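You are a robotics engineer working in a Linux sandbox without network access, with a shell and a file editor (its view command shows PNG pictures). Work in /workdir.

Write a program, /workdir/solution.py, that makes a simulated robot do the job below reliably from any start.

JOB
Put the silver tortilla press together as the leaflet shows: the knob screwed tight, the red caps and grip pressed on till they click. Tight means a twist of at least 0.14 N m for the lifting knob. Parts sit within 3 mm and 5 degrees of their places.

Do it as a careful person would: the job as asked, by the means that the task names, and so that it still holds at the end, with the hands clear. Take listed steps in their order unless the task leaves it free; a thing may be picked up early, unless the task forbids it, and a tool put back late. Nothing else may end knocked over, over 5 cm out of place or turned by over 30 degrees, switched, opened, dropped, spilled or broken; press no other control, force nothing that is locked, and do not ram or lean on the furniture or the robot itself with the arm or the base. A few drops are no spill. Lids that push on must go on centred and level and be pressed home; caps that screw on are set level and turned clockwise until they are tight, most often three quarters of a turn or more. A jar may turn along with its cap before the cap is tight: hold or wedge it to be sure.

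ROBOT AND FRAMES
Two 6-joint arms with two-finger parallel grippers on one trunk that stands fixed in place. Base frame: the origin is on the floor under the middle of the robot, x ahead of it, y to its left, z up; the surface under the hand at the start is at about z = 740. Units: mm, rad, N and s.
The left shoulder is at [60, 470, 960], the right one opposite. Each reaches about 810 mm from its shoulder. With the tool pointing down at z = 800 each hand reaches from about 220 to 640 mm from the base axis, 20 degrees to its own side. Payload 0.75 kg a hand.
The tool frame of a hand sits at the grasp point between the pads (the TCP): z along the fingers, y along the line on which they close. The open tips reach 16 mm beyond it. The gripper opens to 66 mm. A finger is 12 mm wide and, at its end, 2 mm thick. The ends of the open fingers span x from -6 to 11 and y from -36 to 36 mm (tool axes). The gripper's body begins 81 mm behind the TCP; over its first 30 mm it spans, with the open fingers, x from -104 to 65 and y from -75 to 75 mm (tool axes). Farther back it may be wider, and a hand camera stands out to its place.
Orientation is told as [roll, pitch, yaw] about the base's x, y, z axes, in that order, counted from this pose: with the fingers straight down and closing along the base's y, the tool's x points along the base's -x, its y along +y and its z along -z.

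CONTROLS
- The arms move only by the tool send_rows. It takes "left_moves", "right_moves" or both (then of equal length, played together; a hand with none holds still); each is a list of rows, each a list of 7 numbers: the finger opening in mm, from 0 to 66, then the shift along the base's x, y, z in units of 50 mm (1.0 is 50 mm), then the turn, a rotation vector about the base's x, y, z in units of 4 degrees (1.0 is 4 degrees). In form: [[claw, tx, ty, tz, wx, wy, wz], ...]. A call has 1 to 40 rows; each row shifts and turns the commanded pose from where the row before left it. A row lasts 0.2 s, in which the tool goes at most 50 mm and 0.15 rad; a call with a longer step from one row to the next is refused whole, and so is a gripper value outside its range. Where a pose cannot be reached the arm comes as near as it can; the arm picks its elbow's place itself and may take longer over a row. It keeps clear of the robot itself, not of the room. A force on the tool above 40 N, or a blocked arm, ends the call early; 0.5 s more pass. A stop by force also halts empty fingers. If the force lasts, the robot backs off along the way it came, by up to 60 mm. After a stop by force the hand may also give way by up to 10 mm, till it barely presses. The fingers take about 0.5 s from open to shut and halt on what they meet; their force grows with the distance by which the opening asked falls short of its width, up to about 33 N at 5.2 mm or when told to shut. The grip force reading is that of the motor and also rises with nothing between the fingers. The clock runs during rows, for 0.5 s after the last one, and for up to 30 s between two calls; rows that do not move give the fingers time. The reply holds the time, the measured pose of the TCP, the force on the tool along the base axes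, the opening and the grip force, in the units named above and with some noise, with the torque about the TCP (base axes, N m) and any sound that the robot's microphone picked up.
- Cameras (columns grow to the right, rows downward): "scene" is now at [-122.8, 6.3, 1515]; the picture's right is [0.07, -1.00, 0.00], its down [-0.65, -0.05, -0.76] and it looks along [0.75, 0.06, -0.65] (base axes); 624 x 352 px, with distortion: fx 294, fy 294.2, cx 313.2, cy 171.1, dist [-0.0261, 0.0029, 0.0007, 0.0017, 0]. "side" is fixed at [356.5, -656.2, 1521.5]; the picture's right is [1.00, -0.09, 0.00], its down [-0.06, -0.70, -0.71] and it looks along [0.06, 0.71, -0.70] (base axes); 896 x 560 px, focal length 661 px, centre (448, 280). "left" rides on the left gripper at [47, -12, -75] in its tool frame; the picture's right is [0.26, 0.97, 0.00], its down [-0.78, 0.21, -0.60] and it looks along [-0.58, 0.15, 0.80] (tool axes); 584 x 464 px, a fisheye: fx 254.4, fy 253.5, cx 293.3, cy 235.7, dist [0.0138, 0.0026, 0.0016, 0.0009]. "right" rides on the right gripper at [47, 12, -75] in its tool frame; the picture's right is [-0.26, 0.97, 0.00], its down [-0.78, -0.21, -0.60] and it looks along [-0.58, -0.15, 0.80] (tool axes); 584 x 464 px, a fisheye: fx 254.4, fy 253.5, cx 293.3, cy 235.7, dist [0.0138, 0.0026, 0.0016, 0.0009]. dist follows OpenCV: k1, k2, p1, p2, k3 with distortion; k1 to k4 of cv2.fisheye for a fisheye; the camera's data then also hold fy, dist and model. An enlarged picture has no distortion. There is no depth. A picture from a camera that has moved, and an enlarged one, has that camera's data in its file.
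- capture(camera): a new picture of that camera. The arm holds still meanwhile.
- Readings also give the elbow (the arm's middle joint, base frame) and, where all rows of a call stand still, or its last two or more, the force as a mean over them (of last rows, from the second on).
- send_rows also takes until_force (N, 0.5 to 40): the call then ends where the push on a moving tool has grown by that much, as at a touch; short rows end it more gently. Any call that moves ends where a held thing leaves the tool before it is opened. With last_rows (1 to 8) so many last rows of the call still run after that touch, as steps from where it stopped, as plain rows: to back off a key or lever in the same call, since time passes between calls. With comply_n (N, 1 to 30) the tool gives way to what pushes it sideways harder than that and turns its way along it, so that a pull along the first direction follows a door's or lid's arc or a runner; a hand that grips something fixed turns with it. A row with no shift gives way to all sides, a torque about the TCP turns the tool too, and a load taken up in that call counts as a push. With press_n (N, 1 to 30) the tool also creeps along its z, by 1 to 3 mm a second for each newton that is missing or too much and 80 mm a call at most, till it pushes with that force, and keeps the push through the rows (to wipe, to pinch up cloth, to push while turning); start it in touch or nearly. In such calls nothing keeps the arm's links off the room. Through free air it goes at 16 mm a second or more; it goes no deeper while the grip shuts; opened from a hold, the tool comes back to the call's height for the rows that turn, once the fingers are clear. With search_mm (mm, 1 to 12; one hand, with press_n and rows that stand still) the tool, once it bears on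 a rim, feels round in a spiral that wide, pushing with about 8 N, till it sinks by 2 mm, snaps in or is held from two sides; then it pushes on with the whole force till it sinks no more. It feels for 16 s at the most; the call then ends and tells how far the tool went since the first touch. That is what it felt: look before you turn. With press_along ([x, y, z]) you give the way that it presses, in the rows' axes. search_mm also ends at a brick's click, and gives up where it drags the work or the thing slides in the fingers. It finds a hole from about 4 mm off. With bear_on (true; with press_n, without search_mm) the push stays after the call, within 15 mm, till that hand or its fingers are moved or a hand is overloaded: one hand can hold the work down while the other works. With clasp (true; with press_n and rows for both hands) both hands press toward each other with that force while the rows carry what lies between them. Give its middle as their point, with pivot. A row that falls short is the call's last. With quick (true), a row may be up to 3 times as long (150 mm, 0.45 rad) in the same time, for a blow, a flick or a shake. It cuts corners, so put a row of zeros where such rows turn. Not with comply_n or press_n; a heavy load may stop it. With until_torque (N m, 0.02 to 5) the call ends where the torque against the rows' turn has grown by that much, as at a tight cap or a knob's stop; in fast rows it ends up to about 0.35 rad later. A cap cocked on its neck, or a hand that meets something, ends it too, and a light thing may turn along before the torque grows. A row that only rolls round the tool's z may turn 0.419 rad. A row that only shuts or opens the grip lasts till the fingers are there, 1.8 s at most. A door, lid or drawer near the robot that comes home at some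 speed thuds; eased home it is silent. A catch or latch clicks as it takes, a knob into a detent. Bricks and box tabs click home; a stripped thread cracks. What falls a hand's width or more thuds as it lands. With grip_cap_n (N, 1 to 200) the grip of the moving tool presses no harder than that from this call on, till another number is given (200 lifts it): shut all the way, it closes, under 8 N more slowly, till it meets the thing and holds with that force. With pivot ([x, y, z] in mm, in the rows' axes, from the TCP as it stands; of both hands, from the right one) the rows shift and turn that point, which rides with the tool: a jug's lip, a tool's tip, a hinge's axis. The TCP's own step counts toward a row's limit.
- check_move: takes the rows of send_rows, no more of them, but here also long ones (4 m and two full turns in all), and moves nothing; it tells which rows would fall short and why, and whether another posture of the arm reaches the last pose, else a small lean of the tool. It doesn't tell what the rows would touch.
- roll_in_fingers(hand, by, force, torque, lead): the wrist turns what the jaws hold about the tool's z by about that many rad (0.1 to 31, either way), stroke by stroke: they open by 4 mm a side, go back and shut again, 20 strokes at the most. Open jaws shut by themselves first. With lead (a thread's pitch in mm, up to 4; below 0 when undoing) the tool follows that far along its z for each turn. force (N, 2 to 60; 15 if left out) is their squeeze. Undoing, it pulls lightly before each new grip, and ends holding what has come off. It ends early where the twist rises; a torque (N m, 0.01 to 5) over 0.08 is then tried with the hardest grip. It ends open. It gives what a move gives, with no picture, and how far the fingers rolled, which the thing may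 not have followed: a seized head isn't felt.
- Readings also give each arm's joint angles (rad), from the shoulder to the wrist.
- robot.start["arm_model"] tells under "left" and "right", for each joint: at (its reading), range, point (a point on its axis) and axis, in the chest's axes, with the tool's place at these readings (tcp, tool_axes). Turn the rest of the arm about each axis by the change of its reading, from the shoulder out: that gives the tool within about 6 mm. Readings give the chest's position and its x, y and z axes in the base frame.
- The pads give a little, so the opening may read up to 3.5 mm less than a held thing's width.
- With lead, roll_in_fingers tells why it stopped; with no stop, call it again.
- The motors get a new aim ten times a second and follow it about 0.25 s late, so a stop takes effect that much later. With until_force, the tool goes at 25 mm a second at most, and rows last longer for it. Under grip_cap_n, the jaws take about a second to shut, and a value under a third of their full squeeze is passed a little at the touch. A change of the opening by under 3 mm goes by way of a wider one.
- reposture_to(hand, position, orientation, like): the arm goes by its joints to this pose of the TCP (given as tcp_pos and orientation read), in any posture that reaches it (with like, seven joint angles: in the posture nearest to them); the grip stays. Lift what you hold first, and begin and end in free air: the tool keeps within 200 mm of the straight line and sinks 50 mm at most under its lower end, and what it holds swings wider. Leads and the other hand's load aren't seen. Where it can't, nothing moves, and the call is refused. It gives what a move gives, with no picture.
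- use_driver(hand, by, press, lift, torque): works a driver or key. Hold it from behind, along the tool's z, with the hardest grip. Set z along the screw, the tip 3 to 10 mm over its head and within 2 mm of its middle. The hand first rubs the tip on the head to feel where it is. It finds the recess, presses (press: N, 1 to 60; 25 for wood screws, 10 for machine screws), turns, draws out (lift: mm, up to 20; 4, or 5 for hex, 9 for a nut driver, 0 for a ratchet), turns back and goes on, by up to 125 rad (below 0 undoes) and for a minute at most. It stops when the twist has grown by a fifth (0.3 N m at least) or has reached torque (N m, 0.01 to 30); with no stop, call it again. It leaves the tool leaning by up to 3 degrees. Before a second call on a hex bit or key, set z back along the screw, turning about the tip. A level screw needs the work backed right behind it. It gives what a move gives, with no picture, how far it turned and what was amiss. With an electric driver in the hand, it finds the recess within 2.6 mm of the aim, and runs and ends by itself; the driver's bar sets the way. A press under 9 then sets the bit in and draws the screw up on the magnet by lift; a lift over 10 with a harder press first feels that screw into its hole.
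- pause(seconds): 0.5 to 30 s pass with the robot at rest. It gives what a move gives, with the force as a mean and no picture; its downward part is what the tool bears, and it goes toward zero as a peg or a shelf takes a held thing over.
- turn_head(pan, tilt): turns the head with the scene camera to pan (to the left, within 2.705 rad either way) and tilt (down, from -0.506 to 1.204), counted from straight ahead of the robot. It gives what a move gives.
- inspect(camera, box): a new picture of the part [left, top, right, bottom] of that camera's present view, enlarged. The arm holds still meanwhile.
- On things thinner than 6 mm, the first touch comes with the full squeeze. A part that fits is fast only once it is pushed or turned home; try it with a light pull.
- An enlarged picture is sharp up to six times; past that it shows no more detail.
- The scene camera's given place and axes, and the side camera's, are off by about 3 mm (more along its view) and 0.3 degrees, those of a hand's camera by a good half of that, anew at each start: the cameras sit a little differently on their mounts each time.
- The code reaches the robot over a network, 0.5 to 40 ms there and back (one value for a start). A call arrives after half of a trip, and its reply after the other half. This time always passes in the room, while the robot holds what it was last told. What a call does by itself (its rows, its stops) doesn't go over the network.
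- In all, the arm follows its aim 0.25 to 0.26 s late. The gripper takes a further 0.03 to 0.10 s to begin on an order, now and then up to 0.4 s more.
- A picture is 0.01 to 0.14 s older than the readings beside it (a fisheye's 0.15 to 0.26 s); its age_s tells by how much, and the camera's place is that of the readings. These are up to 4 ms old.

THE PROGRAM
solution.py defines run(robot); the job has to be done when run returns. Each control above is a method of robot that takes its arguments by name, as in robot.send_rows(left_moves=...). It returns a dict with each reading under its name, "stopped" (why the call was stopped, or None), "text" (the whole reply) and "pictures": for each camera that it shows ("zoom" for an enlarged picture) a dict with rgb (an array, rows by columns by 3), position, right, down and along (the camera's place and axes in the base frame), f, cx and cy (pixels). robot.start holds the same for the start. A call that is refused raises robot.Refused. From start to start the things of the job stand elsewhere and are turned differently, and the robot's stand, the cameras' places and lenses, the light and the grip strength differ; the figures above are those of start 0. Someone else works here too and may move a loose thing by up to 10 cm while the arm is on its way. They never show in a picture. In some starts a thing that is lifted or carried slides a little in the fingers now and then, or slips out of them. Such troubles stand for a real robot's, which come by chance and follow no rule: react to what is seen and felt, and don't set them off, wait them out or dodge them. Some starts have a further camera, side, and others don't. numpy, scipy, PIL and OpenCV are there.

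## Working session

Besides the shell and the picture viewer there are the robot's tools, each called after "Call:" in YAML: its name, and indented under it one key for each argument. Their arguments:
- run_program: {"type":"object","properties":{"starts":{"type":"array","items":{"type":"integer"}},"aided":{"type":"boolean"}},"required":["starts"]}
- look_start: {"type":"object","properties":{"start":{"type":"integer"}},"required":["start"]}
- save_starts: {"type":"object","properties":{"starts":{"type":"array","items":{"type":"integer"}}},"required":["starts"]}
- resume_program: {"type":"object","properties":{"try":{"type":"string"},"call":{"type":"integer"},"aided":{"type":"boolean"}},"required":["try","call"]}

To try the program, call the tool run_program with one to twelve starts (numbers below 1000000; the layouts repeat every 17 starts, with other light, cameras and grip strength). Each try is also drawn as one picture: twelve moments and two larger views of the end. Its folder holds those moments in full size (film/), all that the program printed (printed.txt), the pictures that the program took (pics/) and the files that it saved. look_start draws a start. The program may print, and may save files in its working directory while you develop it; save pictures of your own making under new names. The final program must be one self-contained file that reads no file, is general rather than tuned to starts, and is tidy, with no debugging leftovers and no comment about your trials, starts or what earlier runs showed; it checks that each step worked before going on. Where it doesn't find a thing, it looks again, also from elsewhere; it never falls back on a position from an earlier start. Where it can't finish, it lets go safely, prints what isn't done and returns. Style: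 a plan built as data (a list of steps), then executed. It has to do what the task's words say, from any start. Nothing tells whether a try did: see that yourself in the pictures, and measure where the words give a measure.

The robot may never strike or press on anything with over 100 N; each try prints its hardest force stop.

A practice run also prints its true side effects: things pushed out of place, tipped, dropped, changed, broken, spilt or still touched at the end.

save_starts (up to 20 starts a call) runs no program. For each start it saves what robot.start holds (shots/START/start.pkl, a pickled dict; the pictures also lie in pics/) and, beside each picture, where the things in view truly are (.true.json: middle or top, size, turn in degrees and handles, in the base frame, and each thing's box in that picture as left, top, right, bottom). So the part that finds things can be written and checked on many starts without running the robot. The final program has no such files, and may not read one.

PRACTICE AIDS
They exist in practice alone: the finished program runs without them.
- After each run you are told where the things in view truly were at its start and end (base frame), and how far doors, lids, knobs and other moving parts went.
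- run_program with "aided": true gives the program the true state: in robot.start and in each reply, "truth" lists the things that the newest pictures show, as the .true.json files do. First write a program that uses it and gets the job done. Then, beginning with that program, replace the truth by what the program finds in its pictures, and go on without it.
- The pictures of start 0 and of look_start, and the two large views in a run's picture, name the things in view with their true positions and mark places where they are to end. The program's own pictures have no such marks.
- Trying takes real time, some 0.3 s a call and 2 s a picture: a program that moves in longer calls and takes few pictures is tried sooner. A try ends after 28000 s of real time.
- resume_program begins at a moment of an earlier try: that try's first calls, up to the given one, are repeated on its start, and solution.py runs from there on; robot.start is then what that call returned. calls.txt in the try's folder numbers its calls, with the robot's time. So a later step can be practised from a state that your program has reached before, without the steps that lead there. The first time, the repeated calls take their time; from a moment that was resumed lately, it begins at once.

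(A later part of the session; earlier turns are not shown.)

```bash
cd /workdir; cat src/k_room.py src/k_hand.py src/k_find.py
```

```text
def balls(xs, ys, zs, r):
    """Spheres (x, y, z, r) that fill a box."""
    def spread(a, b):
        return np.linspace(a + r, b - r, int(np.ceil((b - a - 2 * r) / (1.4 * r) + 0.9))) if b - a > 2 * r else [(a + b) / 2]
    return [(x, y, z, r) for x in spread(*xs) for y in spread(*ys) for z in spread(*zs)]


def finger_balls():
    found = []
    for z, r in ((15.5, 1.5), (11, 2), (5, 2.7), (-2, 3.6), (-11, 4.8), (-22, 6.2), (-35, 7.8), (-50, 10), (-66, 12)):
        s = min((17 - z) / 67, 1)
        found += balls((-4.5 - 24.5 * s, 6 + 22 * s), (r + 5.7 * s,) * 2, (z, z), r)
    return np.array(found)


FINGER = finger_balls()
PALM = np.array(balls((-24, 34), (-77, 77), (-102, -76), 13) + balls((-110, -65), (-23, 23), (-146, -99), 12)
                + [(0, 0, z, 34) for z in (-130, -165, -200)] + [(-48, 0, -122, 18)])


class Thing(Frame):
    """A part of the job or a piece of the room, at its pose in the room, in a hand or on another part."""

    def __init__(self, name, solid, T=np.eye(4), parent=None):
        super().__init__(T, parent=parent, solid=solid)
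        self.name = name

    def attach(self, parent, T=None):
        self.T = T if T is not None else self.world if parent is None else inv(parent.world) @ self.world
        self.parent = parent

    def rides_on(self, frame):
        return self.parent is frame or (isinstance(self.parent, Thing) and self.parent.rides_on(frame))


def gap_to(spheres, obstacles, enough=60.0):
    """The least distance between the spheres and the (inverse pose, solid) obstacles."""
    gap = enough
    for back, solid in obstacles:
        p = apply(back, spheres[:, :3])
        near = np.maximum(solid.low - p, p - solid.high).max(1) < gap + spheres[:, 3]
        if near.any():
            gap = min(gap, (-solid.depth(p[near]) - spheres[near, 3]).min())
    return gap


def gap_between(a, b):
    return (cdist(a[:, :3], b[:, :3]) - a[:, 3:] - b[:, 3]).min()


class Part(Thing):
    def __init__(self, kind):
        super().__init__(kind.name, kind.solid)
        self.kind, self.found = kind, False

    @property
    def middle(self):
        return apply(self.world, self.solid.centre)

    def points(self, T=None):
        return apply(self.world if T is None else T, self.kind.points)


def shadow(*points):
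    """The convex patch of the floor under the points."""
    return cv2.convexHull(np.vstack(points)[:, :2].astype(np.float32))


def apart(zone, points):
    """The least distance of the points from a list of patches; negative within one."""
    return min([-cv2.pointPolygonTest(patch, (float(x), float(y)), True) for patch in zone for x, y, _ in points] + [1e3])


class Room:
    """Everything that the hands must keep clear of."""

    def __init__(self):
        self.table = Thing('table', block((0, 1200), (-1500, 1500), (600, TABLE)))
        self.fixed = [self.table, Thing('platform', block((-400, 186), (-900, 900), (600, 840)))]
        self.board = Thing('board', BOARD)
        self.sockets = Thing('sockets', Solid(300.0), parent=self.board)
        for x in (-125, -65):
            self.sockets.solid.rod((x, -350, 0), Z, (BOARD_TOP, 796), 10.5)
        self.sockets.solid.rod((-124, 160, 0), Z, (BOARD_TOP, 772), 6).done()
        self.parts = []

    def lay_out(self, T):
        """T: the middle of the board at floor level, y along its length. The rest of the bench is laid out by it."""
        self.board.T = T
        leaflet = Solid(300.0).prism((-205, 205), [(-180, TABLE), (-375, TABLE), (-375, 1040), (-345, 1040)], T=turn(90))
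        self.fixed[2:] = [self.board, self.sockets] + [Thing(name, solid, np.eye(4), self.board) for name, solid in (
            ('rests', block((-90, -60), (205, 320), (TABLE, 762))), ('leaflet', leaflet.done()),
            ('wall', block((-800, 600), (585, 900), (0, 2000))), ('back wall', block((380, 900), (-2000, 900), (0, 2000))),
            ('jars', block((-165, -55), (-625, -456), (TABLE, 825))), ('boxes', block((-400, 200), (-1200, -615), (TABLE, 900))))]

    def obstacles(self, *without):
        """All but the given things and what rides on them."""
        return [(inv(t.world), t.solid) for t in self.fixed + [p for p in self.parts if p.found]
                if not any(t is w or t.rides_on(w) for w in without)]

    def riders(self, part):
        """(pose on the part, solid) of what rides on it."""
        return [(inv(part.world) @ p.world, p.solid) for p in self.parts if p.rides_on(part)]

    def holders(self, kind):
        """The poses in which the board's sockets and rests hold a part of this kind."""
        poses = {PIN: [pose(None, (x, -350, BOARD_TOP)) for x in (-125, -65)],
                 LEVER: [pose(rot(Z * a), (-75, 266 - 94.5 * np.cos(a), 770)) for a in (np.pi, 0)]}
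        return [self.board.T @ T for T in poses.get(kind, [])]

    def inward(self, p):
        """How far points lie within the board's edge."""
        return (vec(165, 390) - np.abs(apply(inv(self.board.T), p)[..., :2])).min(-1)

    def on_floor(self, p):
        """The points of the board or the table under the given ones."""
        return p * (1, 1, 0) + np.where(self.inward(p) > 0, BOARD_TOP, TABLE)[..., None] * Z

    def places(self, step):
        """A grid over the part of the bench where things of the job may lie."""
        p = apply(self.board.T, grid(X, Y, 570, step))
        x, y, _ = apply(inv(self.board.T), p).T
        return self.on_floor(p[(p[:, 0] > 190) & (x < 215) & (y < 540)])

    def standing(self, T):
        """The base's pose with its feet down, as seen from above the same."""
        flat = pose(rot(Z * np.arctan2(T[1, 0], T[0, 0])), T[:3, 3] * (1, 1, 0))
        z = self.on_floor(apply(flat, FEET))[:, 2]
        slope = z @ FEET / (4 * 56 ** 2)
        return shifted(flat @ pose(rot(np.cross(slope, Z))), z.mean() * Z)
class Trouble(Exception):
    """A step did not go as planned."""


class Hand(Arm):
    """An arm in the room: where its fingers truly are, what they hold, and how to move without touching things."""

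    def __init__(self, robot, side, reply, room):
        self.wrist = Frame(np.eye(4))
        self.tool = Frame(np.eye(4), parent=self.wrist)
        self.fingers = [Frame(np.eye(4), parent=self.tool, solid=finger_solid(k)) for k in (1, -1)]
        self.palm = Frame(np.eye(4), parent=self.tool, solid=palm_solid())
        self.forearm = Frame(np.eye(4), solid=Solid(50.0).rod((0, 0, 0), Z, (-30, FOREARM + 30), 42).done())
        super().__init__(robot, side, reply)
        self.room, self.other, self.held = room, None, None
        self.doubt = vec(4.0, 0.05)
        self.mount = inv(self.T) @ View(reply['pictures'][side]).T
        self.home = self.posture(pose(rot(Z * 0.9 * self.chain.sign) @ DOWN, (270, -450 * self.chain.sign, 1040)))

    def read(self, reply):
        super().read(reply)
        self.wrist.T = self.T
        elbow, _, axes, _ = self.chain.links(self.q)
        self.forearm.T = pose(axes, elbow)
        for finger, k in zip(self.fingers, (1, -1)):
            finger.T = pose(None, k * self.width / 2 * Y)

    @property
    def now(self):
        return self.tool.world

    def where(self, q):
        return self.chain.forward(q) @ self.tool.T

    def posture(self, T, margin=0.04):
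        """The posture for a true pose of the tool, the wrist well bent; None if there is none."""
        T = T @ inv(self.tool.T)
        if self.chain.stretch(T) < 601:
            return next((q for q in self.chain.solve(T, margin) if q[4] > 0.22), None)

    def spheres(self, q, opening=None, load=None):
        """The arm, the hand and its load (points in the tool's frame) as spheres in the room."""
        elbow, wrist, _, T = self.chain.links(q)
        finger = FINGER + (0, (self.width if opening is None else opening) / 2, 0, 0)
        local = [finger, finger * (1, -1, 1, 1), PALM, [(*self.mount[:3, 3], 15)]]
        local = np.vstack(local + ([] if load is None else [load]))
        local[:, :3] = apply(T @ self.tool.T, local[:, :3])
        return np.vstack([local, np.c_[np.linspace(wrist, elbow, 7), np.full(7, 40)]])

    def load(self):
        """What is held, as small spheres in the tool's frame."""
        if self.held is not None:
            p = self.held.solid.edges[:, :3]
            p = p[::len(p) // 90 + 1]
            return np.c_[apply(self.held.T, p), np.ones(len(p))]

    def route(self, goal, margin=28.0):
        """Postures by which the arm gets to the goal clear of everything."""
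        obstacles, other, load = self.room.obstacles(self.tool, self.other.tool), self.other.body(), self.load()

        def gap(q):
            s = self.spheres(q, max(self.width, self.claw), load)
            return min(gap_to(s, obstacles), gap_between(s, other) - 15)

        def span(a, b):
            return norm((b - a) * (600, 600, 450, 160, 220, 110))

        ends = [(q, min(gap(q), margin) - 4) for q in (self.q, goal)]

        def free(a, b):
            s, whole = 0.0, span(a, b) + 1e-6
            while s < whole:
                q = a + (b - a) * s / whole
                spare = gap(q) - min([margin] + [g + 0.12 * span(q, end) for end, g in ends])
                if spare < 0:
                    return False
                s += max(12.0, spare)
            return True

        lifts = [vec(0, -0.16, 0, 0, 0.16, 0), vec(0, -0.32, 0.05, 0, 0.27, 0), vec(0, -0.55, 0.35, 0, 0.2, 0)]
        ways = [[]] + [[q + up] for q in (self.q, goal, (self.q + goal) / 2) for up in lifts]
        ways += [[self.q + a, goal + b] for a in lifts for b in lifts]
        ways += [[self.q + a, self.home, goal + a] for a in lifts]
        noise = np.random.default_rng(0).normal(size=(150, 2, 6)) * (0.3, 0.2, 0.3, 0.4, 0.3, 0.5)
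        ways = sorted(ways, key=lambda w: sum(map(span, [self.q] + w, w + [goal])))
        ways += [[self.q + lifts[1] + a, goal + lifts[1] + b] for a, b in noise]
        for way in ways:
            way = [np.clip(q, LIMITS[:, 0] + (0.05, 0.05, 0.05, 0.05, 2.1, 0.05), LIMITS[:, 1] - 0.05) for q in way]
            if all(map(free, [self.q] + way, way + [goal])):
                return way + [goal]

    def shapes(self):
        return self.fingers + [self.palm, self.forearm]

    def body(self):
        return self.spheres(self.q, load=self.load())

    def go(self, q, within=4.0):
        """Travels to a posture."""
        way = self.route(q)
        if way is None:
            raise Trouble(f'no free way for the {self.side} hand')
        if not self.follow(self.sweep(way)):
            raise Trouble(f'the {self.side} hand was stopped on its way: {self.reply["stopped"]}')
        self.settle(q, within)

    def slide(self, T, step=15.0, within=None, point=(0, 0, 0), **options):
        """Moves the tool straight to a true pose; tells whether nothing stopped it."""
        path = self.line(T @ inv(self.tool.T), step, 0.008 * step + 0.02)
        if path is None:
            raise Trouble(f'the {self.side} hand cannot follow a straight way')
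        done = self.follow(path, still=1 if within else 0, **options)
        if done and within:
            self.settle(path[-1], within, point)
        return done

    def shot(self, around=None, size=None):
        """A picture of the hand's camera with its frame; enlarged if a point and a size in mm are given."""
        if around is None:
            view = self.view = View(self.robot.capture(camera=self.side)['pictures'][self.side])
        else:
            q = apply(inv(self.now @ self.mount), around)
            half = int(np.clip(0.5 * size * self.view.f[0] / norm(q), 40, 150))
            u, v = np.clip(self.view.pixels(q), half, (self.view.width - half, self.view.height - half)).astype(int)
            box = [int(u - half), int(v - half), int(u + half), int(v + half)]
            view = View(self.robot.inspect(camera=self.side, box=box)['pictures']['zoom'])
        return view, Frame(inv(self.T) @ view.T, parent=self.tool)
def find_board(view):
    """The pose of the blue board in a picture of the whole bench, or None."""
    c = view.level(0)
    blue = (c[..., 2] - c[..., 0] > 22) & (c[..., 2] > c[..., 1])
    count, labels, stats, _ = cv2.connectedComponentsWithStats(blue.astype(np.uint8))
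    if count < 2:
        return None
    uv = np.argwhere(labels == 1 + stats[1:, 4].argmax())[:, ::-1]
    middle, size, angle = cv2.minAreaRect(view.on_level(uv, BOARD_TOP)[:, :2].astype(np.float32))
    if abs(min(size) - 335) < 30 and abs(max(size) - 785) < 40:
        yaw = np.radians(angle + 90 * (size[0] > size[1]))
        board = Frame(pose(rot(Z * wrap(2 * yaw) / 2), (*middle, 0)), (10, 10, 0, 0, 0, 0.03), solid=BOARD)
        fit([(view, Frame(view.T))], [board], reach=8.0, finest=2.5)
        return board.T


def riding(body, riders):
    """Copies of the parts that ride on a part, placed on a trial frame of it."""
    return [Frame(T, parent=body, solid=solid) for T, solid in riders]


def peaks(view, kind, stands, places, blockers, riders, level, count, spacing):
    """The poses, out of the stands at the places, whose edges fit the picture best; each with its score."""
    camera = Frame(view.T)
    places = places[view.inside(view.project(places), 3)]
    cells = np.unique((places[:, :2] - places[:, :2].min(0, initial=1e4)) // 260, axis=0, return_inverse=True)[1].ravel()
    scores = np.zeros((len(stands), len(places)))
    for cell in set(cells):
        some = places[cells == cell]
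        middle = some.mean(0)
        for row, T in zip(scores, stands):
            body = Frame(shifted(T, middle), solid=kind.solid)
            row[cells == cell] = sweep_scores(view, camera, body, blockers + riding(body, riders), some - middle, level,
                                              100 if spacing else 160)
    found = []
    while len(found) < count and scores.max(initial=0) > 0.03:
        i, j = np.unravel_index(scores.argmax(), scores.shape)
        found.append((scores[i, j], shifted(stands[i], places[j])))
        if spacing:
            scores[:, np.linalg.norm(places - places[j], axis=1) < spacing] = 0
        else:
            scores[[k for k, T in enumerate(stands) if norm(T[:3, :3] - stands[i][:3, :3]) < 0.5]] = 0
    return found


def toned(view, camera, body, blockers):
    """The share of a red or dark part that shows its tone in the picture."""
    solid, T = body.solid, body.world
    if solid.tone == 'any':
        return 1.0
    core = solid.centre * Z + (solid.edges[:, :3] - solid.centre * Z) * np.resize((0.3, 0.55, 0.8), len(solid.edges))[:, None]
    p = apply(T, core)
    for other in blockers:
        back = inv(other.world)
        p = p[~other.solid.hides(apply(back, p), apply(back, camera.world[:3, 3]))]
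    if len(p) < 10:
        return 0.0
    image, to_camera = view.level(0, solid.tone), inv(camera.world)
    values = view.sample(image, view.pixels(apply(to_camera, p))[None])
    if solid.tone == 'red':
        return float((values > 40).mean())
    around = view.sample(image, view.pixels(apply(to_camera @ T, 3.2 * core - 2.2 * solid.centre * Z))[None])
    return float((values > np.percentile(around, 25) + 40).mean())


def mouth_up(view, camera, cap):
    """Whether the cap's end that faces the camera is its open one; None if no end shows well."""
    M = inv(camera.world) @ cap.world
    eye = apply(inv(M), np.zeros(3))
    height = 0.0 if eye[2] < 9 else cap.solid.high[2]
    if abs(unit(eye - height * Z)[2]) < 0.33:
        return None
    disc = grid(X, Y, 8, 1.0)
    r = np.linalg.norm(disc, axis=1)
    red = view.sample(view.level(0)[..., 0], view.pixels(apply(M, disc + height * Z))[None])[0]
    return bool(np.percentile(red[r < 5.5], 12) < 0.87 * np.median(red[(r > 6) & (r < 8.5)]))


def turned_over(part):
    """The pose of a round part with its ends swapped."""
    return part.T @ pose(rot(X * np.pi), part.solid.high[2] * Z)


def examine(view, room, part, guess):
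    """The part's best resting pose near a guess, as a frame with its score."""
    kind, camera, middle = part.kind, Frame(view.T), apply(guess, part.solid.centre)
    others = [p for p in room.parts if p.found and p is not part and not p.rides_on(part)]
    blockers, riders = others + [room.sockets, room.board], room.riders(part)
    scale = view.f[0] / norm(middle - view.T[:3, 3])
    level = int(np.clip(np.log2(np.clip(kind.solid.radius / 30, 1.1, 2.6) * scale) + 0.5, 0, 2))
    places = middle + grid(X, Y, 14 + 0.15 * kind.solid.radius, 1.3 * 2 ** level / scale)
    stands = kind.stands(np.clip(400 / kind.solid.radius, 4, 20))
    starts = []
    for z in sorted(set(room.on_floor(places)[:, 2])):
        level_places = places * (1, 1, 0) + z * Z
        fits = np.sign(z - TABLE - 6) * room.inward(level_places) > (-4 if z > TABLE or kind is BASE else 4)
        starts += peaks(view, kind, stands, level_places[fits], blockers, riders, level, 3, 0)
    starts += peaks(view, kind, [shifted(guess, -middle)], places, blockers, riders, level, 1, 0)
    found = [Frame(guess, solid=kind.solid)]
    for _, T in starts:
        T = room.standing(T) if kind is BASE else T
        centre = Frame(pose(None, apply(T, kind.solid.centre)), (5, 5, 0.7, 0.02, 0.02, 0.15))
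        body = Frame(inv(centre.T) @ T, parent=centre, solid=kind.solid)
        fit([(view, camera)], [body], blockers + riding(body, riders), 2 * 2 ** level / scale, 0.5 / scale)
        body.T, body.parent = body.world, None
        p = part.points(body.T)
        buried = [other.solid.depth(apply(inv(other.world), p)) > -1 for other in others]
        buried.append((room.inward(p) > 3.5) & (p[:, 2] < BOARD_TOP - 5))
        body.score *= toned(view, camera, body, blockers) ** 2 * (np.any(buried, 0).mean() < 0.08)
        found.append(body)
    in_holder = found[-1].score > 0.55 and any(norm(T[:3, 3] - found[-1].T[:3, 3]) < 12 for T in room.holders(kind))
    best = found[-1] if in_holder else max(found, key=lambda b: b.score * b.count ** 0.4)
    best.score += 0.15 * in_holder
    if kind is CAP and mouth_up(view, camera, best) == (apply(inv(best.T), view.T[:3, 3])[2] >= 9):
        best.T = turned_over(best)
    return best


def candidates(views, room, part):
    """Where in wide pictures the part may be, likeliest first."""
    kind, found = part.kind, []
    stands = kind.stands({LEVER: 6, PIN: 15, BASE: 12, UPPER: 12}.get(kind, 30), (0,) if kind in (CAP, KNOB) else None)
    for view in views:
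        scale = view.f[0] / max(view.T[2, 3] - TABLE, 100) / 1.25
        level = int(np.clip(np.log2(2.5 * scale) + 0.5, 0, 2))
        places = room.places(1.3 * 2 ** level / scale)
        places = places[view.inside(view.project(places), 3)]
        for back, solid in room.obstacles(part):
            p = apply(back, places + 15 * Z)
            places = places[(solid.depth(p) < -2.5) & ~solid.hides(p, apply(back, view.T[:3, 3]), -2.0)]
        found += peaks(view, kind, stands, places, [], room.riders(part), level, 4, 24 + 0.3 * kind.solid.radius)
    found = [T for _, T in sorted(found, key=lambda x: -x[0])]
    return [T for i, T in enumerate(found) if all(norm(apply(T - S, kind.solid.centre)) > 12 for S in found[:i])][:8]


class Head:
    """The head's camera, which finds the board and the parts on the bench."""

    def __init__(self, robot, room):
        self.robot, self.room, self.wide, self.tiles = robot, room, None, []

    def overlook(self, pan):
        """Takes a picture of the whole bench; tells whether the board is in it."""
        self.robot.turn_head(pan=pan, tilt=0.93)
        self.wide, self.tiles = View(self.robot.capture(camera='scene')['pictures']['scene']), []
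        board = find_board(self.wide)
        if board is not None:
            self.room.lay_out(board)
        return board is not None

    def closeup(self, point, size):
        wide = self.wide
        whole = vec(wide.width, wide.height)
        half = whole / wide.height * np.clip(0.5 * size * wide.f[0] / apply(inv(wide.T), point)[2], 30, 120)
        middle = np.clip(wide.project(point), half, whole - half)
        box = np.r_[middle - half, middle + half].astype(int).tolist()
        return View(self.robot.inspect(camera='scene', box=box)['pictures']['zoom'])

    def guesses(self, part):
        """Where the part was last seen, the board's holders for it, then the likeliest places on the whole bench."""
        yield [part.world] * part.found + self.room.holders(part.kind)
        if not self.tiles:
            middle = self.room.board.T[:3, 3] + TABLE * Z
            self.tiles = [self.closeup(middle + (x, y, 0), 340) for x in (-220, 60) for y in (-370, 0, 370)]
        for T in candidates(self.tiles, self.room, part):
            yield [T]

    def locate(self, part):
        best = Frame(part.world)
        for group in self.guesses(part):
            for T in group:
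                view = self.closeup(apply(T, part.solid.centre), 2.6 * part.solid.radius)
                best = max(best, examine(view, self.room, part, T), key=lambda b: b.score)
            if best.score > part.kind.score:
                break
        part.found = best.score > 0.7 * part.kind.score
        if part.found:
            part.attach(None, best.T)
```

```bash
cd /workdir; cat old/dev/ops.py old/dev/h.py old/dev/k_grasp.py; cat dev/mk.sh dev/hooks.py; cat dev/s1.py
```

```text
KINDS=make_kinds(); VERB=1
RESTING=(3,3,1,.012,.012,.04); HELD=(2.5,1.5,2.5,.04,.12,.04)
def look(hands,things,reach=8,tag='',zoom=None,still=(),spread={}):
    room=hands[0].room; both=(hands[0],hands[0].other)
    r=hands[0].robot.pause(seconds=0.5); [h.read(r) for h in both]
    shots=[h.shot() for h in hands]
    if zoom is not None: shots+=[h.shot(*zoom) for h in hands]
    for h in both: loosen(h.tool,(h.doubt if reach<=8 else (6,.03)) if h in hands else None)
    fr=[]
    for t in things:
        holder=next((h for h in both if h.held is t),None)
        if holder: A,s=holder.now@pose(None,PINCH),HELD
        elif t.parent is not None: A,s=t.world,(1,1,1,.01,.01,.01)
        else: A,s=pose(None,apply(t.world,t.solid.centre)),RESTING
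        f=Frame(A if t.parent is None else inv(t.parent.world)@A,spread.get(t,s),t.parent); t.attach(f); fr.append(f)
    bodies=list(things)+list(still)
    bl=[t for t in room.parts if t not in bodies]+both[0].shapes()+both[1].shapes()+[t for t in room.fixed if t.name=='sockets']
    pickle.dump((shots,bodies,bl),open(f'look{NPIC[0]}.pkl','wb')) if 0 else 0
    ms=track(shots,bodies,bl,reach,lambda b:[Z*a for a in ((0,-.06,.06) if b.solid.radius>60 else (0,))]) if reach>8 else fit(shots,bodies,bl,reach,0.25 if zoom is None else 0.15)
    tag+=' '+'/'.join(f'{m.hits/(m.count+3)*10:.0f}' for m in ms)
    show(shots,bodies,bl,tag)
    for t,f in zip(things,fr): t.attach(f.parent)
    for h in hands: h.doubt=vec(2.0,0.015)
    if VERB: print(NPIC[0]-1,tag,' | '.join(f'{t.name} {t.score:.2f} {f.moved()[:3].round(1)}{np.degrees(f.moved()[3:]).round(1)}' for t,f in zip(things,fr)))
def best_pick(h,t,G):
    k=KINDS[t.name]; obs=h.room.obstacles(h.tool,h.other.tool); c=[]
    for S in k.turns:
        T=t.world@S@G; v=stance(h,[T,back(T,50),shifted(T,Z*(70 if t.name=='pin' else 40))],k.width+22,obs)
        if v is not None: c.append((v,S))
    return min(c,key=lambda x:x[0]) if c else None
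def best_place(h,t,G,goal,d):
    k=KINDS[t.name]; obs=h.room.obstacles(h.tool,h.other.tool,t); c=[]
    for S in k.turns:
        T=goal@S@G; v=stance(h,[T,shifted(T,d),back(T,45)],k.width+12,obs)
        if v is not None: c.append((v,S))
    return min(c,key=lambda x:x[0]) if c else None
def choose(hands,t,goal,d,only=None):
    c=[]
    for h in hands:
        for i,G in enumerate(KINDS[t.name].grasps):
            if only is not None and i not in only: continue
            a=best_pick(h,t,G); b=a and best_place(h,t,G,goal,d)
            if b: c.append((a[0]+b[0],h,i,a[1]@G,inv(a[1])@b[1]@np.eye(4),b[1]@inv(a[1])))
    c.sort(key=lambda x:x[0]); print(t.name,[(round(float(x[0]),2),x[1].side[0],x[2]) for x in c[:4]])
    return c[0][1],c[0][3],c[0][5]
def pick(h,t,G):
    k=KINDS[t.name]; h.claw=min(66,k.width+26)
    h.go(h.posture(back(t.world@G,50))); look([h],[t],25,'pre',spread={t:(10,10,1,.03,.03,.3)})
    h.slide(back(t.world@G,22),within=1.5); look([h],[t],3,'near')
    h.slide(t.world@G,10,within=1);
    h.grip(0); t.attach(h.tool,inv(G)); h.held=t
    h.slide(shifted(h.now,Z*(70 if t.name=='pin' else 45)),10,within=3)
    look([h],[t],5,'held')
def aim(h,goal): return goal@inv(h.held.T)
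def release(h,parent=None,T=None):
    t=h.held; h.grip(KINDS[t.name].width+14); t.attach(parent,T); h.held=None
    h.slide(back(h.now,45),15)
SEAT={'lower':pose(None,(0,0,26)),'upper':pose(None,(0,-0.4,31.6)),'lever':pose(None,(0,-FORK,PIVOT_Z))}
def lay_on(h,t,base,S,others=()):
    goal=lambda dz: base.world@pose(None,(0,0,dz))@SEAT[t.name]@S
    h.go(h.posture(aim(h,goal(55)))); look([h],[t,base],6,'over',still=others)
    h.slide(aim(h,goal(24 if t.name!='lower' else 12)),10,within=1); look([h],[t,base],2.5,'close',still=others)
    print('err',six(inv(goal(0))@t.world))
    return goal
def save_state(room,L,R):
    idx={id(t):i for i,t in enumerate(room.parts)}
    d=dict(board=room.board.T,parts=[(t.name,t.T,None if t.parent is None else idx.get(id(t.parent),'left' if t.parent is L.tool else 'right')) for t in room.parts],
      hands=[(h.tool.T,h.mount,h.aim,h.heading,h.claw) for h in (L,R)],trim=[(h.trim,h.lead,h.exert) for h in(L,R)])
    n=NCALL[0]; pickle.dump(d,open(f'state{n}.pkl','wb')); print('STATE',n)
NCALL=[0]
class Counted:
    def __init__(s,r): s.r=r; s.start=r.start; s.Refused=r.Refused
    def __getattr__(s,n):
        f=getattr(s.r,n)
        def g(**k): NCALL[0]+=1; return f(**k)
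        return g
def restore(robot,d):
    room=Room(); room.set_board(d['board']); s=dict(robot.start)
    if 'left_tcp_pos' not in s: s=robot.pause(seconds=0.5)
    s['pictures']={k:dict(rgb=np.zeros((2,2,3)),right=X,down=Y,along=Z,position=X,f=1,cx=0,cy=0) for k in('left','right')}
    L,R=Hand(robot,'left',s,room),Hand(robot,'right',s,room); L.other,R.other=R,L
    for h,v in zip((L,R),d['hands']): h.tool.T,h.mount,h.aim,h.heading,h.claw=v; h.aim=h.aim.copy(); h.doubt=vec(2,.015)
    for k,h in enumerate((L,R)):
        if 'trim' in d: h.trim,h.lead,h.exert=d['trim'][k]
        else: q=h.q.copy(); h.resync(); h.rest(); h.aim=q; print('sync',h.q-q)
    room.parts=[Thing(n,KINDS[n].solid,T) for n,T,_ in d['parts']]; P={}
    for t,(n,_,p) in zip(room.parts,d['parts']):
        P.setdefault(n,[]).append(t)
        if p in('left','right'): h=L if p=='left' else R; t.parent=h.tool; h.held=t
        elif p is not None: t.parent=room.parts[p]
    return room,L,R,P
def run(robot):
    try: main(Counted(robot))
    finally: dump()

def witness(h,point,prefer,poses,opening=66):
    """h goes where it sees the point from about the preferred direction, clear of the other hand at its poses."""
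    o=h.other; busy=np.vstack([o.spheres(o.posture(T),load=None) for T in poses]); full=np.vstack([o.spheres(o.posture(T),load=o.load()) for T in poses])
    obs=h.room.obstacles(h.tool,o.tool); c=[]
    for head in np.arange(18)*np.pi/9:
        toward=rot(Z*head)@X
        for tilt in (15,35,55):
            for roll in range(4):
                for dist in (75,120,170):
                    R=tool_frame(lean(tilt,toward),np.cross(Z,toward))@rot(Z*roll*np.pi/2); T=pose(R,point-R@vec(0,0,dist))
                    eye=(T@h.mount)[:3,3]; c.append((3*(1-unit(eye-point)@unit(prefer))+dist/200,T,eye))
    c.sort(key=lambda x:x[0]); best=None
    for v,T,eye in c:
        if best and v>best[0]: break
        q=h.posture(T)
        if q is None: continue
        sight=np.c_[np.linspace(eye,point+25*unit(eye-point),10),np.linspace(0,12,10)]
        if gap_between(sight,busy)<0: continue
        s=h.spheres(q,opening)
        if gap_between(s,full)<35 or gap_to(s,obs)<22: continue
        v+=0.3*stance(h,[T],opening,[])
        if best is None or v<best[0]: best=v,q,eye
    print('witness',round(best[0],2),unit(best[2]-point),norm(best[2]-point))
    h.claw=opening; h.go(best[1],10)
def drag(h,base,goal):
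    room=h.room
    c=[(stance(h,[base.world@G,back(base.world@G,50)],50,[]),stance(h,[goal@G],50,[]),G) for G in KINDS['base'].grasps[:2]]
    G=min([x for x in c if x[0] is not None and x[1] is not None],key=lambda x:x[0]+x[1])[2]
    t=base; h.claw=56
    h.go(h.posture(back(t.world@G,70))); look([h],[t],8,'pre',spread={t:(5,5,1,.03,.03,.04)})
    h.slide(t.world@G,10,within=1); h.grip(0)
    A=base.world; base.attach(h.tool); h.held=base; n=int(norm(goal[:3,3]-A[:3,3])/45)+1
    for k in list(range(1,n+1))+[n]:
        s=k/n; w=rotvec(goal[:3,:3]@A[:3,:3].T); p=A[:3,3]+(goal[:3,3]-A[:3,3])*(s,s**1.6,0)
        T=pose(rot(w*s)@A[:3,:3],p)@G; T[2,3]=room.floor(T[:3,3]+X*55)+63
        h.slide(T,10)
    st(h,'dragged'); h.grip(56); t.attach(None); h.held=None; h.slide(back(h.now,70))
    t.T=pose(goal[:3,:3],(*t.T[:2,3],740))
    look([h],[t],10,'after',spread={t:(6,6,.5,.005,.005,.08)}); print(six(base.world))
def put(h,t,goal,S=np.eye(4)):
    goal=goal@S
    h.go(h.posture(aim(h,shifted(goal,Z*45)))); h.slide(aim(h,shifted(goal,Z*8)),12,within=2)
    h.slide(aim(h,shifted(goal,Z*-5)),4,touching=True); release(h,None,goal)
    look([h],[t],15,'put',spread={t:(5,5,3,.15,.15,.15)})
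def holds(h,t,T,i,ways,opening,obs,loaded):
    """The cheapest turn of grasp i on the part at T: (cost, turn) or None."""
    k=KINDS[t.name]; G=k.grasps[i]; best=None
    load=np.c_[apply(inv(G),k.points),np.zeros(len(k.points))] if loaded else None
    for S in k.turns:
        A=T@S@G
        if A[2,2]>-0.3 or abs(A[2,1])>0.3 or h.chain.stretch(A)>600: continue
        v=stance(h,[A,back(A,45)]+[shifted(A,d) for d in ways],opening,obs)
        if v is not None and loaded and gap_to(h.spheres(h.posture(shifted(A,Z*3)),opening,load),obs)<0: v=None
        if v is not None and (best is None or v<best[0]): best=v,S
    return best
def spots(room,t,reserved=()):
    obs=room.obstacles(t); found=[]
    c=[vec(x,y,0) for x in range(270,680,30) for y in range(-390,480,30)]
    for p in sorted(c,key=lambda p:np.hypot(p[0]-60,abs(p[1])+470)):
        z=room.floor(p); p=p+Z*z
        if any(room.floor(p+d)!=z for d in(X*45,-X*45,Y*45,-Y*45)) or any(norm(p-q)<100 for q in found): continue
        ring=np.array([(*(p+rot(Z*a)@X*r+Z*16),8) for r in(0,25,50) for a in np.arange(10)*np.pi/5])
        if gap_to(ring,obs)>5: found.append(p)
    return found[:9]
def rests(t,p):
    k=KINDS[t.name]; s=k.solid; out=[]
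    if t.name!='pin': out.append(pose(None,p))
    for a in np.arange(12)*np.pi/6:
        R=rot(Z*a)@rot(Y*np.pi/2); out.append(pose(R,p+Z*s.high[0]-R@s.centre))
    return out
def next_hop(hands,t,goal,d):
    """(hand, grasp, None, turn) if the part can go straight to its goal, else (hand, grasp, resting pose)."""
    room=hands[0].room; k=KINDS[t.name]; obs=room.obstacles(hands[0].tool,hands[1].tool,t)
    keys=[(h,i) for h in hands for i in range(len(k.grasps))]
    lift=Z*(60 if t.name=='pin' and t.world[2,2]>.9 else 40)
    picks={x:v for x in keys if (v:=holds(x[0],t,t.world,x[1],[lift],k.width+20,obs,False))}
    value={x:(v[0],None,v[1]) for x in keys if x[1] in getattr(k,'only',range(99)) and (v:=holds(x[0],t,goal,x[1],[d],k.width+10,obs,False))}
    print(t.name,'picks',''.join(h.side[0] for h,i in picks),'goals',' '.join(h.side[0]+str(i) for h,i in value))
    R=[T for p in spots(room,t) for T in rests(t,p)]; cache={}
    def c(j,x):
        if (j,x) not in cache: cache[j,x]=holds(x[0],t,R[j],x[1],[Z*40],k.width+20,obs,True)
        return cache[j,x]
    for _ in range(3):
        ok=[x for x in picks if x in value]
        if ok:
            x=min(ok,key=lambda x:picks[x][0]+value[x][0]); S=picks[x][1]; _,T,S2=value[x]
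            return x[0],S@k.grasps[x[1]],T,S2@inv(S)
        left={j:min(v) for j in range(len(R)) if (v:=[c(j,x)[0]+value[x][0] for x in value if c(j,x)])}
        for group in(picks,keys):
            for x in group:
                v=[(c(j,x)[0]+3+left[j],j) for j in left if x not in value and c(j,x)]
                if v: j=min(v)[1]; value[x]=(min(v)[0],R[j],c(j,x)[1])
            if any(x in value for x in picks): break
def fetch(hands,t,goal,d):
    for _ in range(4):
        h,G,T,S=next_hop(hands,t,goal,d); print(h.side,'rest',None if T is None else six(T))
        if h.other.held is None and norm(h.other.q-h.other.home)>.1: h.other.go(h.other.home,15)
        if h.held is None: h.tool.T=pose(h.tool.T[:3,:3],h.tool.T[:3,3]*0.3)
        pick(h,t,G)
        if T is None: return h,S
        put(h,t,T,S)
def axle(base,low=True): return base.world@pose(rot(Y*-np.pi/2),(0,FORK,HINGE_Z) if low else (0,-FORK,PIVOT_Z))
def said(h): return [x[:260] for x in h.reply['text'].split('\n') if not x.startswith(('left_','right_','chest','head pan','clock')) and 'allow a turn' not in x]
def both_rows(L,R,dl,dr,n,**o):
    r=L.robot.send_rows(left_moves=[[float(L.claw),*(dl/n/50).tolist(),0,0,0]]*n+[[float(L.claw),0,0,0,0,0,0]],right_moves=[[float(R.claw),*(dr/n/50).tolist(),0,0,0]]*n+[[float(R.claw),0,0,0,0,0,0]],**o)
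    L.read(r); R.read(r); return r
def take(h,t,G):
    k=KINDS[t.name]; h.claw=k.width+16
    h.go(h.posture(back(t.world@G,40))); look([h,h.other],[t.parent],15,'pre',still=[t])
    h.slide(back(t.world@G,18),within=1); h.slide(t.world@G,10,within=0.8); h.grip(0)
def squeeze(A,B,a,f):
    """A pushes along -a, B along +a."""
    A.exert,B.exert=-a*f,a*f; rows={h.side+'_moves':h.rows([h.aim]*2) for h in (A,B)}; n=max(map(len,rows.values()))
    rows={k:v+v[-1:]*(n-len(v)) for k,v in rows.items()}
    r=A.robot.send_rows(**rows); A.read(r); B.read(r); return r

def lay_fork(h,t,base,K,seat,steps,s,others):
    def goal(dx,dz,roll): return seat()@pose(rot(Y*np.radians(-roll)),(dx,0,dz))@inv(K)
    return goal
import pickle
LOG=[]
np.set_printoptions(precision=2, suppress=True, linewidth=200)
def log(*a):
    LOG.append(tuple({k:v for k,v in x.items() if k not in('pictures','truth','arm_model')} if isinstance(x,dict) else x for x in a))
def dump(): pickle.dump(LOG,open('log.pkl','wb'))
def err(T, C):
    return np.r_[T[:3,3]-C[:3,3], np.degrees(rotvec(T[:3,:3]@C[:3,:3].T))]
def six(T): return np.r_[T[:3,3],np.degrees(rotvec(T[:3,:3]))]
def tilted(head,tilt,roll=0): return rot(Z*head)@rot(Y*-tilt)@DOWN@rot(Z*roll)
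NPIC=[0]
def show(shots,bodies,blockers=(),tag=''):
    cols=((0,255,255),(0,255,0),(255,0,255),(255,255,0),(0,128,255))
    for v,cam in shots:
        im=v.rgb[:,:,::-1].copy()
        for i,b in enumerate(bodies):
            q=visible_edges(v,cam,b,list(bodies)+list(blockers))[0]
            for u in v.pixels(q): cv2.circle(im,(int(round(u[0]*16)),int(round(u[1]*16))),9,cols[i%len(cols)],-1,cv2.LINE_AA,4)
        cv2.putText(im,f'{NPIC[0]} {tag} '+' '.join(f'{b.score:.2f}' for b in bodies),(4,14),0,0.5,(0,255,255),1)
        cv2.imwrite(f'o{NPIC[0]:03d}.jpg',im); NPIC[0]+=1
def from_truth(room,truth):
    names={'press base':('base',base_solid),'lower press plate':('lower',lower_solid),'upper press plate':('upper',upper_solid),'press lever':('lever',lever_solid),'pivot pin':('pin',pin_solid),'pin cap':('cap',cap_solid),'lever grip':('grip',grip_solid),'lifting knob':('knob',knob_solid)}
    seen=set(); P={}
    for t in truth:
        key=(t['name'],tuple(t['centre']))
        if key in seen: continue
        seen.add(key)
        if t['name']=='blue parts board': room.set_board(pose(rot(Z*np.radians(t['yaw']+90)),(*t['centre'][:2],0)))
        if t['name'] not in names: continue
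        n,f=names[t['name']]; s=f(); R=rot(Z*np.radians(t['yaw']))
        if n=='lever': R=rot(Z*np.radians(t['yaw']))
        if n in('cap','knob') and t.get('tilt',0)>170: R=rot(X*np.pi)
        T=pose(R,vec(*t['centre'])-R@s.centre)
        th=Thing(n,s,T); room.parts.append(th); P.setdefault(n,[]).append(th)
    return P
def loosen(f,spread):
    f.start=f.T.copy(); f.spread=None if spread is None else np.repeat(spread,6//len(spread)).astype(float)
def see(hands,bodies,reach=8,tag='',zoom=None,finest=0.25):
    """bodies: {thing:spread}"""
    shots=[h.shot() for h in hands]
    room=hands[0].room
    for t in room.parts: loosen(t,bodies.get(t))
    for h in (hands[0],hands[0].other): loosen(h.tool,h.doubt if h in hands else None)
    bl=[t for t in room.parts if t not in bodies]+hands[0].fingers+hands[0].other.fingers
    fit(shots,list(bodies),bl,reach,finest)
    if zoom is not None:
        shots+=[h.shot(*zoom) for h in hands]
        for t in bodies: pass
        fit(shots,list(bodies),bl,1.0,0.15)
    for h in hands: h.doubt=vec(2.0,0.015)
    show(shots,list(bodies),bl,tag)
    print(NPIC[0]-1,tag,' | '.join(f'{t.name} {t.score:.2f} {t.moved()[:3]}{np.degrees(t.moved()[3:])}' for t in bodies if t.spread is not None),'E',*[six(h.tool.T) for h in hands])
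    return shots
def setup(robot):
    s=robot.start; room=Room()
    L,R=Hand(robot,'left',s,room),Hand(robot,'right',s,room); L.other,R.other=R,L
    return room,L,R
def st(h,tag=''): print(tag,'pos',h.now[:3,3].round(1),'F',h.force,'w',h.width,h.reply['stopped'] or '', h.reply.get('sound') or '')
PINCH = vec(0.7, 0, 11)


def grasp(point, approach, closing):
    """The tool's pose on a part, with the pads pinching it at the point."""
    R = tool_frame(approach, closing)
    return pose(R, point - R @ PINCH)


def lean(degrees, toward):
    return np.sin(np.radians(degrees)) * toward - np.cos(np.radians(degrees)) * Z


def round_grasps(height, angles):
    return [grasp(height * Z, lean(a, X), Y) for a in angles]


class Kind:
    """A sort of part: its shape, the turns that leave it the same, and how it can be held."""

    def __init__(self, solid, width, grasps, axis=Z, folds=1):
        self.solid, self.width, self.grasps = solid, width, grasps
        self.turns = [pose(rot(axis * 2 * np.pi * k / folds)) for k in range(folds)]
        p = solid.edges[:, :3]
        self.points = p[::len(p) // 90 + 1]


def make_kinds():
    leans = [0, 15, -15, 30, -30, 40, -40, 50, -50, 58, -58]
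    slants = [0] + [k * a for a in (20, 30, 40, 48, 60, 75, 90, 115, 135, 150) for k in (1, -1)]
    return {
        'base': Kind(base_solid(), 26, [grasp(vec(0, -FORK, 52), lean(a, X), k * Y) for a in leans[:5] for k in (1, -1)]),
        'lower': Kind(lower_solid(), 12.1, [grasp(vec(97, 0, 15), lean(a, Y), k * X) for a in leans[:9] for k in (1, -1)], Z, 2),
        'upper': Kind(upper_solid(), 11.6, [grasp(vec(0, 12, 22), lean(a, Y), k * X) for a in leans for k in (1, -1)]),
        'lever': Kind(lever_solid(), 13.8, [grasp(vec(0, 85, -1), lean(a, Y), k * X) for a in leans for k in (1, -1)], Y, 2),
        'pin': Kind(pin_solid(), 21.8, round_grasps(71, slants), Z, 24),
        'cap': Kind(cap_solid(), 21.8, round_grasps(11, slants), Z, 24),
        'grip': Kind(grip_solid(), 24, round_grasps(48, slants), Z, 24),
        'knob': Kind(knob_solid(), 29.6, round_grasps(22.5, slants), Z, 24)}


def back(T, distance):
    return shifted(T, -distance * T[:3, 2])


def stance(hand, poses, opening, obstacles, load=None):
    """The cost of passing through the tool poses, or None if one is out of reach or touches something."""
    postures = []
    for T in poses:
        postures.append(hand.posture(T))
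        if postures[-1] is None or np.abs(postures[-1] - postures[0]).max() > 1.2:
            return None
    gap = min(gap_to(hand.spheres(q, opening, load), obstacles, 12.0) for q in postures)
    if gap < 0.5:
        return None
    q, stretch = np.array(postures), max(hand.chain.stretch(T) for T in poses)
    return (max(0, stretch - 560) / 30) ** 2 + 6 * max(0, 0.55 - q[:, 4].min()) + 2 / (gap + 1) \
        + 3 * max(0, np.abs(q[:, [3, 5]]).max() - 2.5) + 0.1 * np.abs(q[0, 3]) + 0.03 * np.abs(q[0, 5])
#!/bin/bash
# mk.sh [dev files...]: builds solution.py from src (+ dev hooks if any file is given)
cd /workdir && python3 - "$@" <<'P'
import sys,os
mods='geom cam solid fit kin arm parts kinds room hand find look plan haul job steps'.split()
t='\n\n'.join(open(f'src/k_{m}.py').read() for m in mods if os.path.exists(f'src/k_{m}.py'))
for f in sys.argv[1:]:
    if f.endswith('.pkl'):
        import base64; t+='\nimport base64\nSTATE=pickle.loads(base64.b64decode(%r))\n'%base64.b64encode(open(f,'rb').read())
    else: t+='\n\n'+open(f).read()
open('solution.py','w').write(t)
P
python3 -m py_compile solution.py
import pickle, time
LOG=[]
np.set_printoptions(precision=1, suppress=True, linewidth=200)
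def log(*a):
    LOG.append(tuple({k:v for k,v in x.items() if k not in('pictures','truth','arm_model')} if isinstance(x,dict) else x for x in a))
def six(T): return np.r_[T[:3,3],np.degrees(rotvec(T[:3,:3]))]
def run(robot):
    room=Room(); s=robot.start
    L,R=Hand(robot,'left',s,room),Hand(robot,'right',s,room); L.other,R.other=R,L
    room.parts=[Part(k) for k in (BASE,UPPER,LOWER,LEVER,PIN,PIN,GRIP,KNOB,CAP,CAP)]
    for h in (L,R): h.go(h.home,15)
    head=Head(robot,room); ok=head.overlook(0.15); truth=robot.capture(camera='scene')['truth']
    global examine
    ex=examine; sc=[]
    def examine(*a):
        b=ex(*a); sc.append(round(float(b.score),2)); return b
    out=[]
    for p in room.parts:
        del sc[:]; t0=time.process_time(); head.locate(p); out.append((p.name,p.found,p.T,list(sc),time.process_time()-t0))
    pickle.dump((room.board.T,out,truth,L.mount,R.mount),open('survey.pkl','wb'))
```

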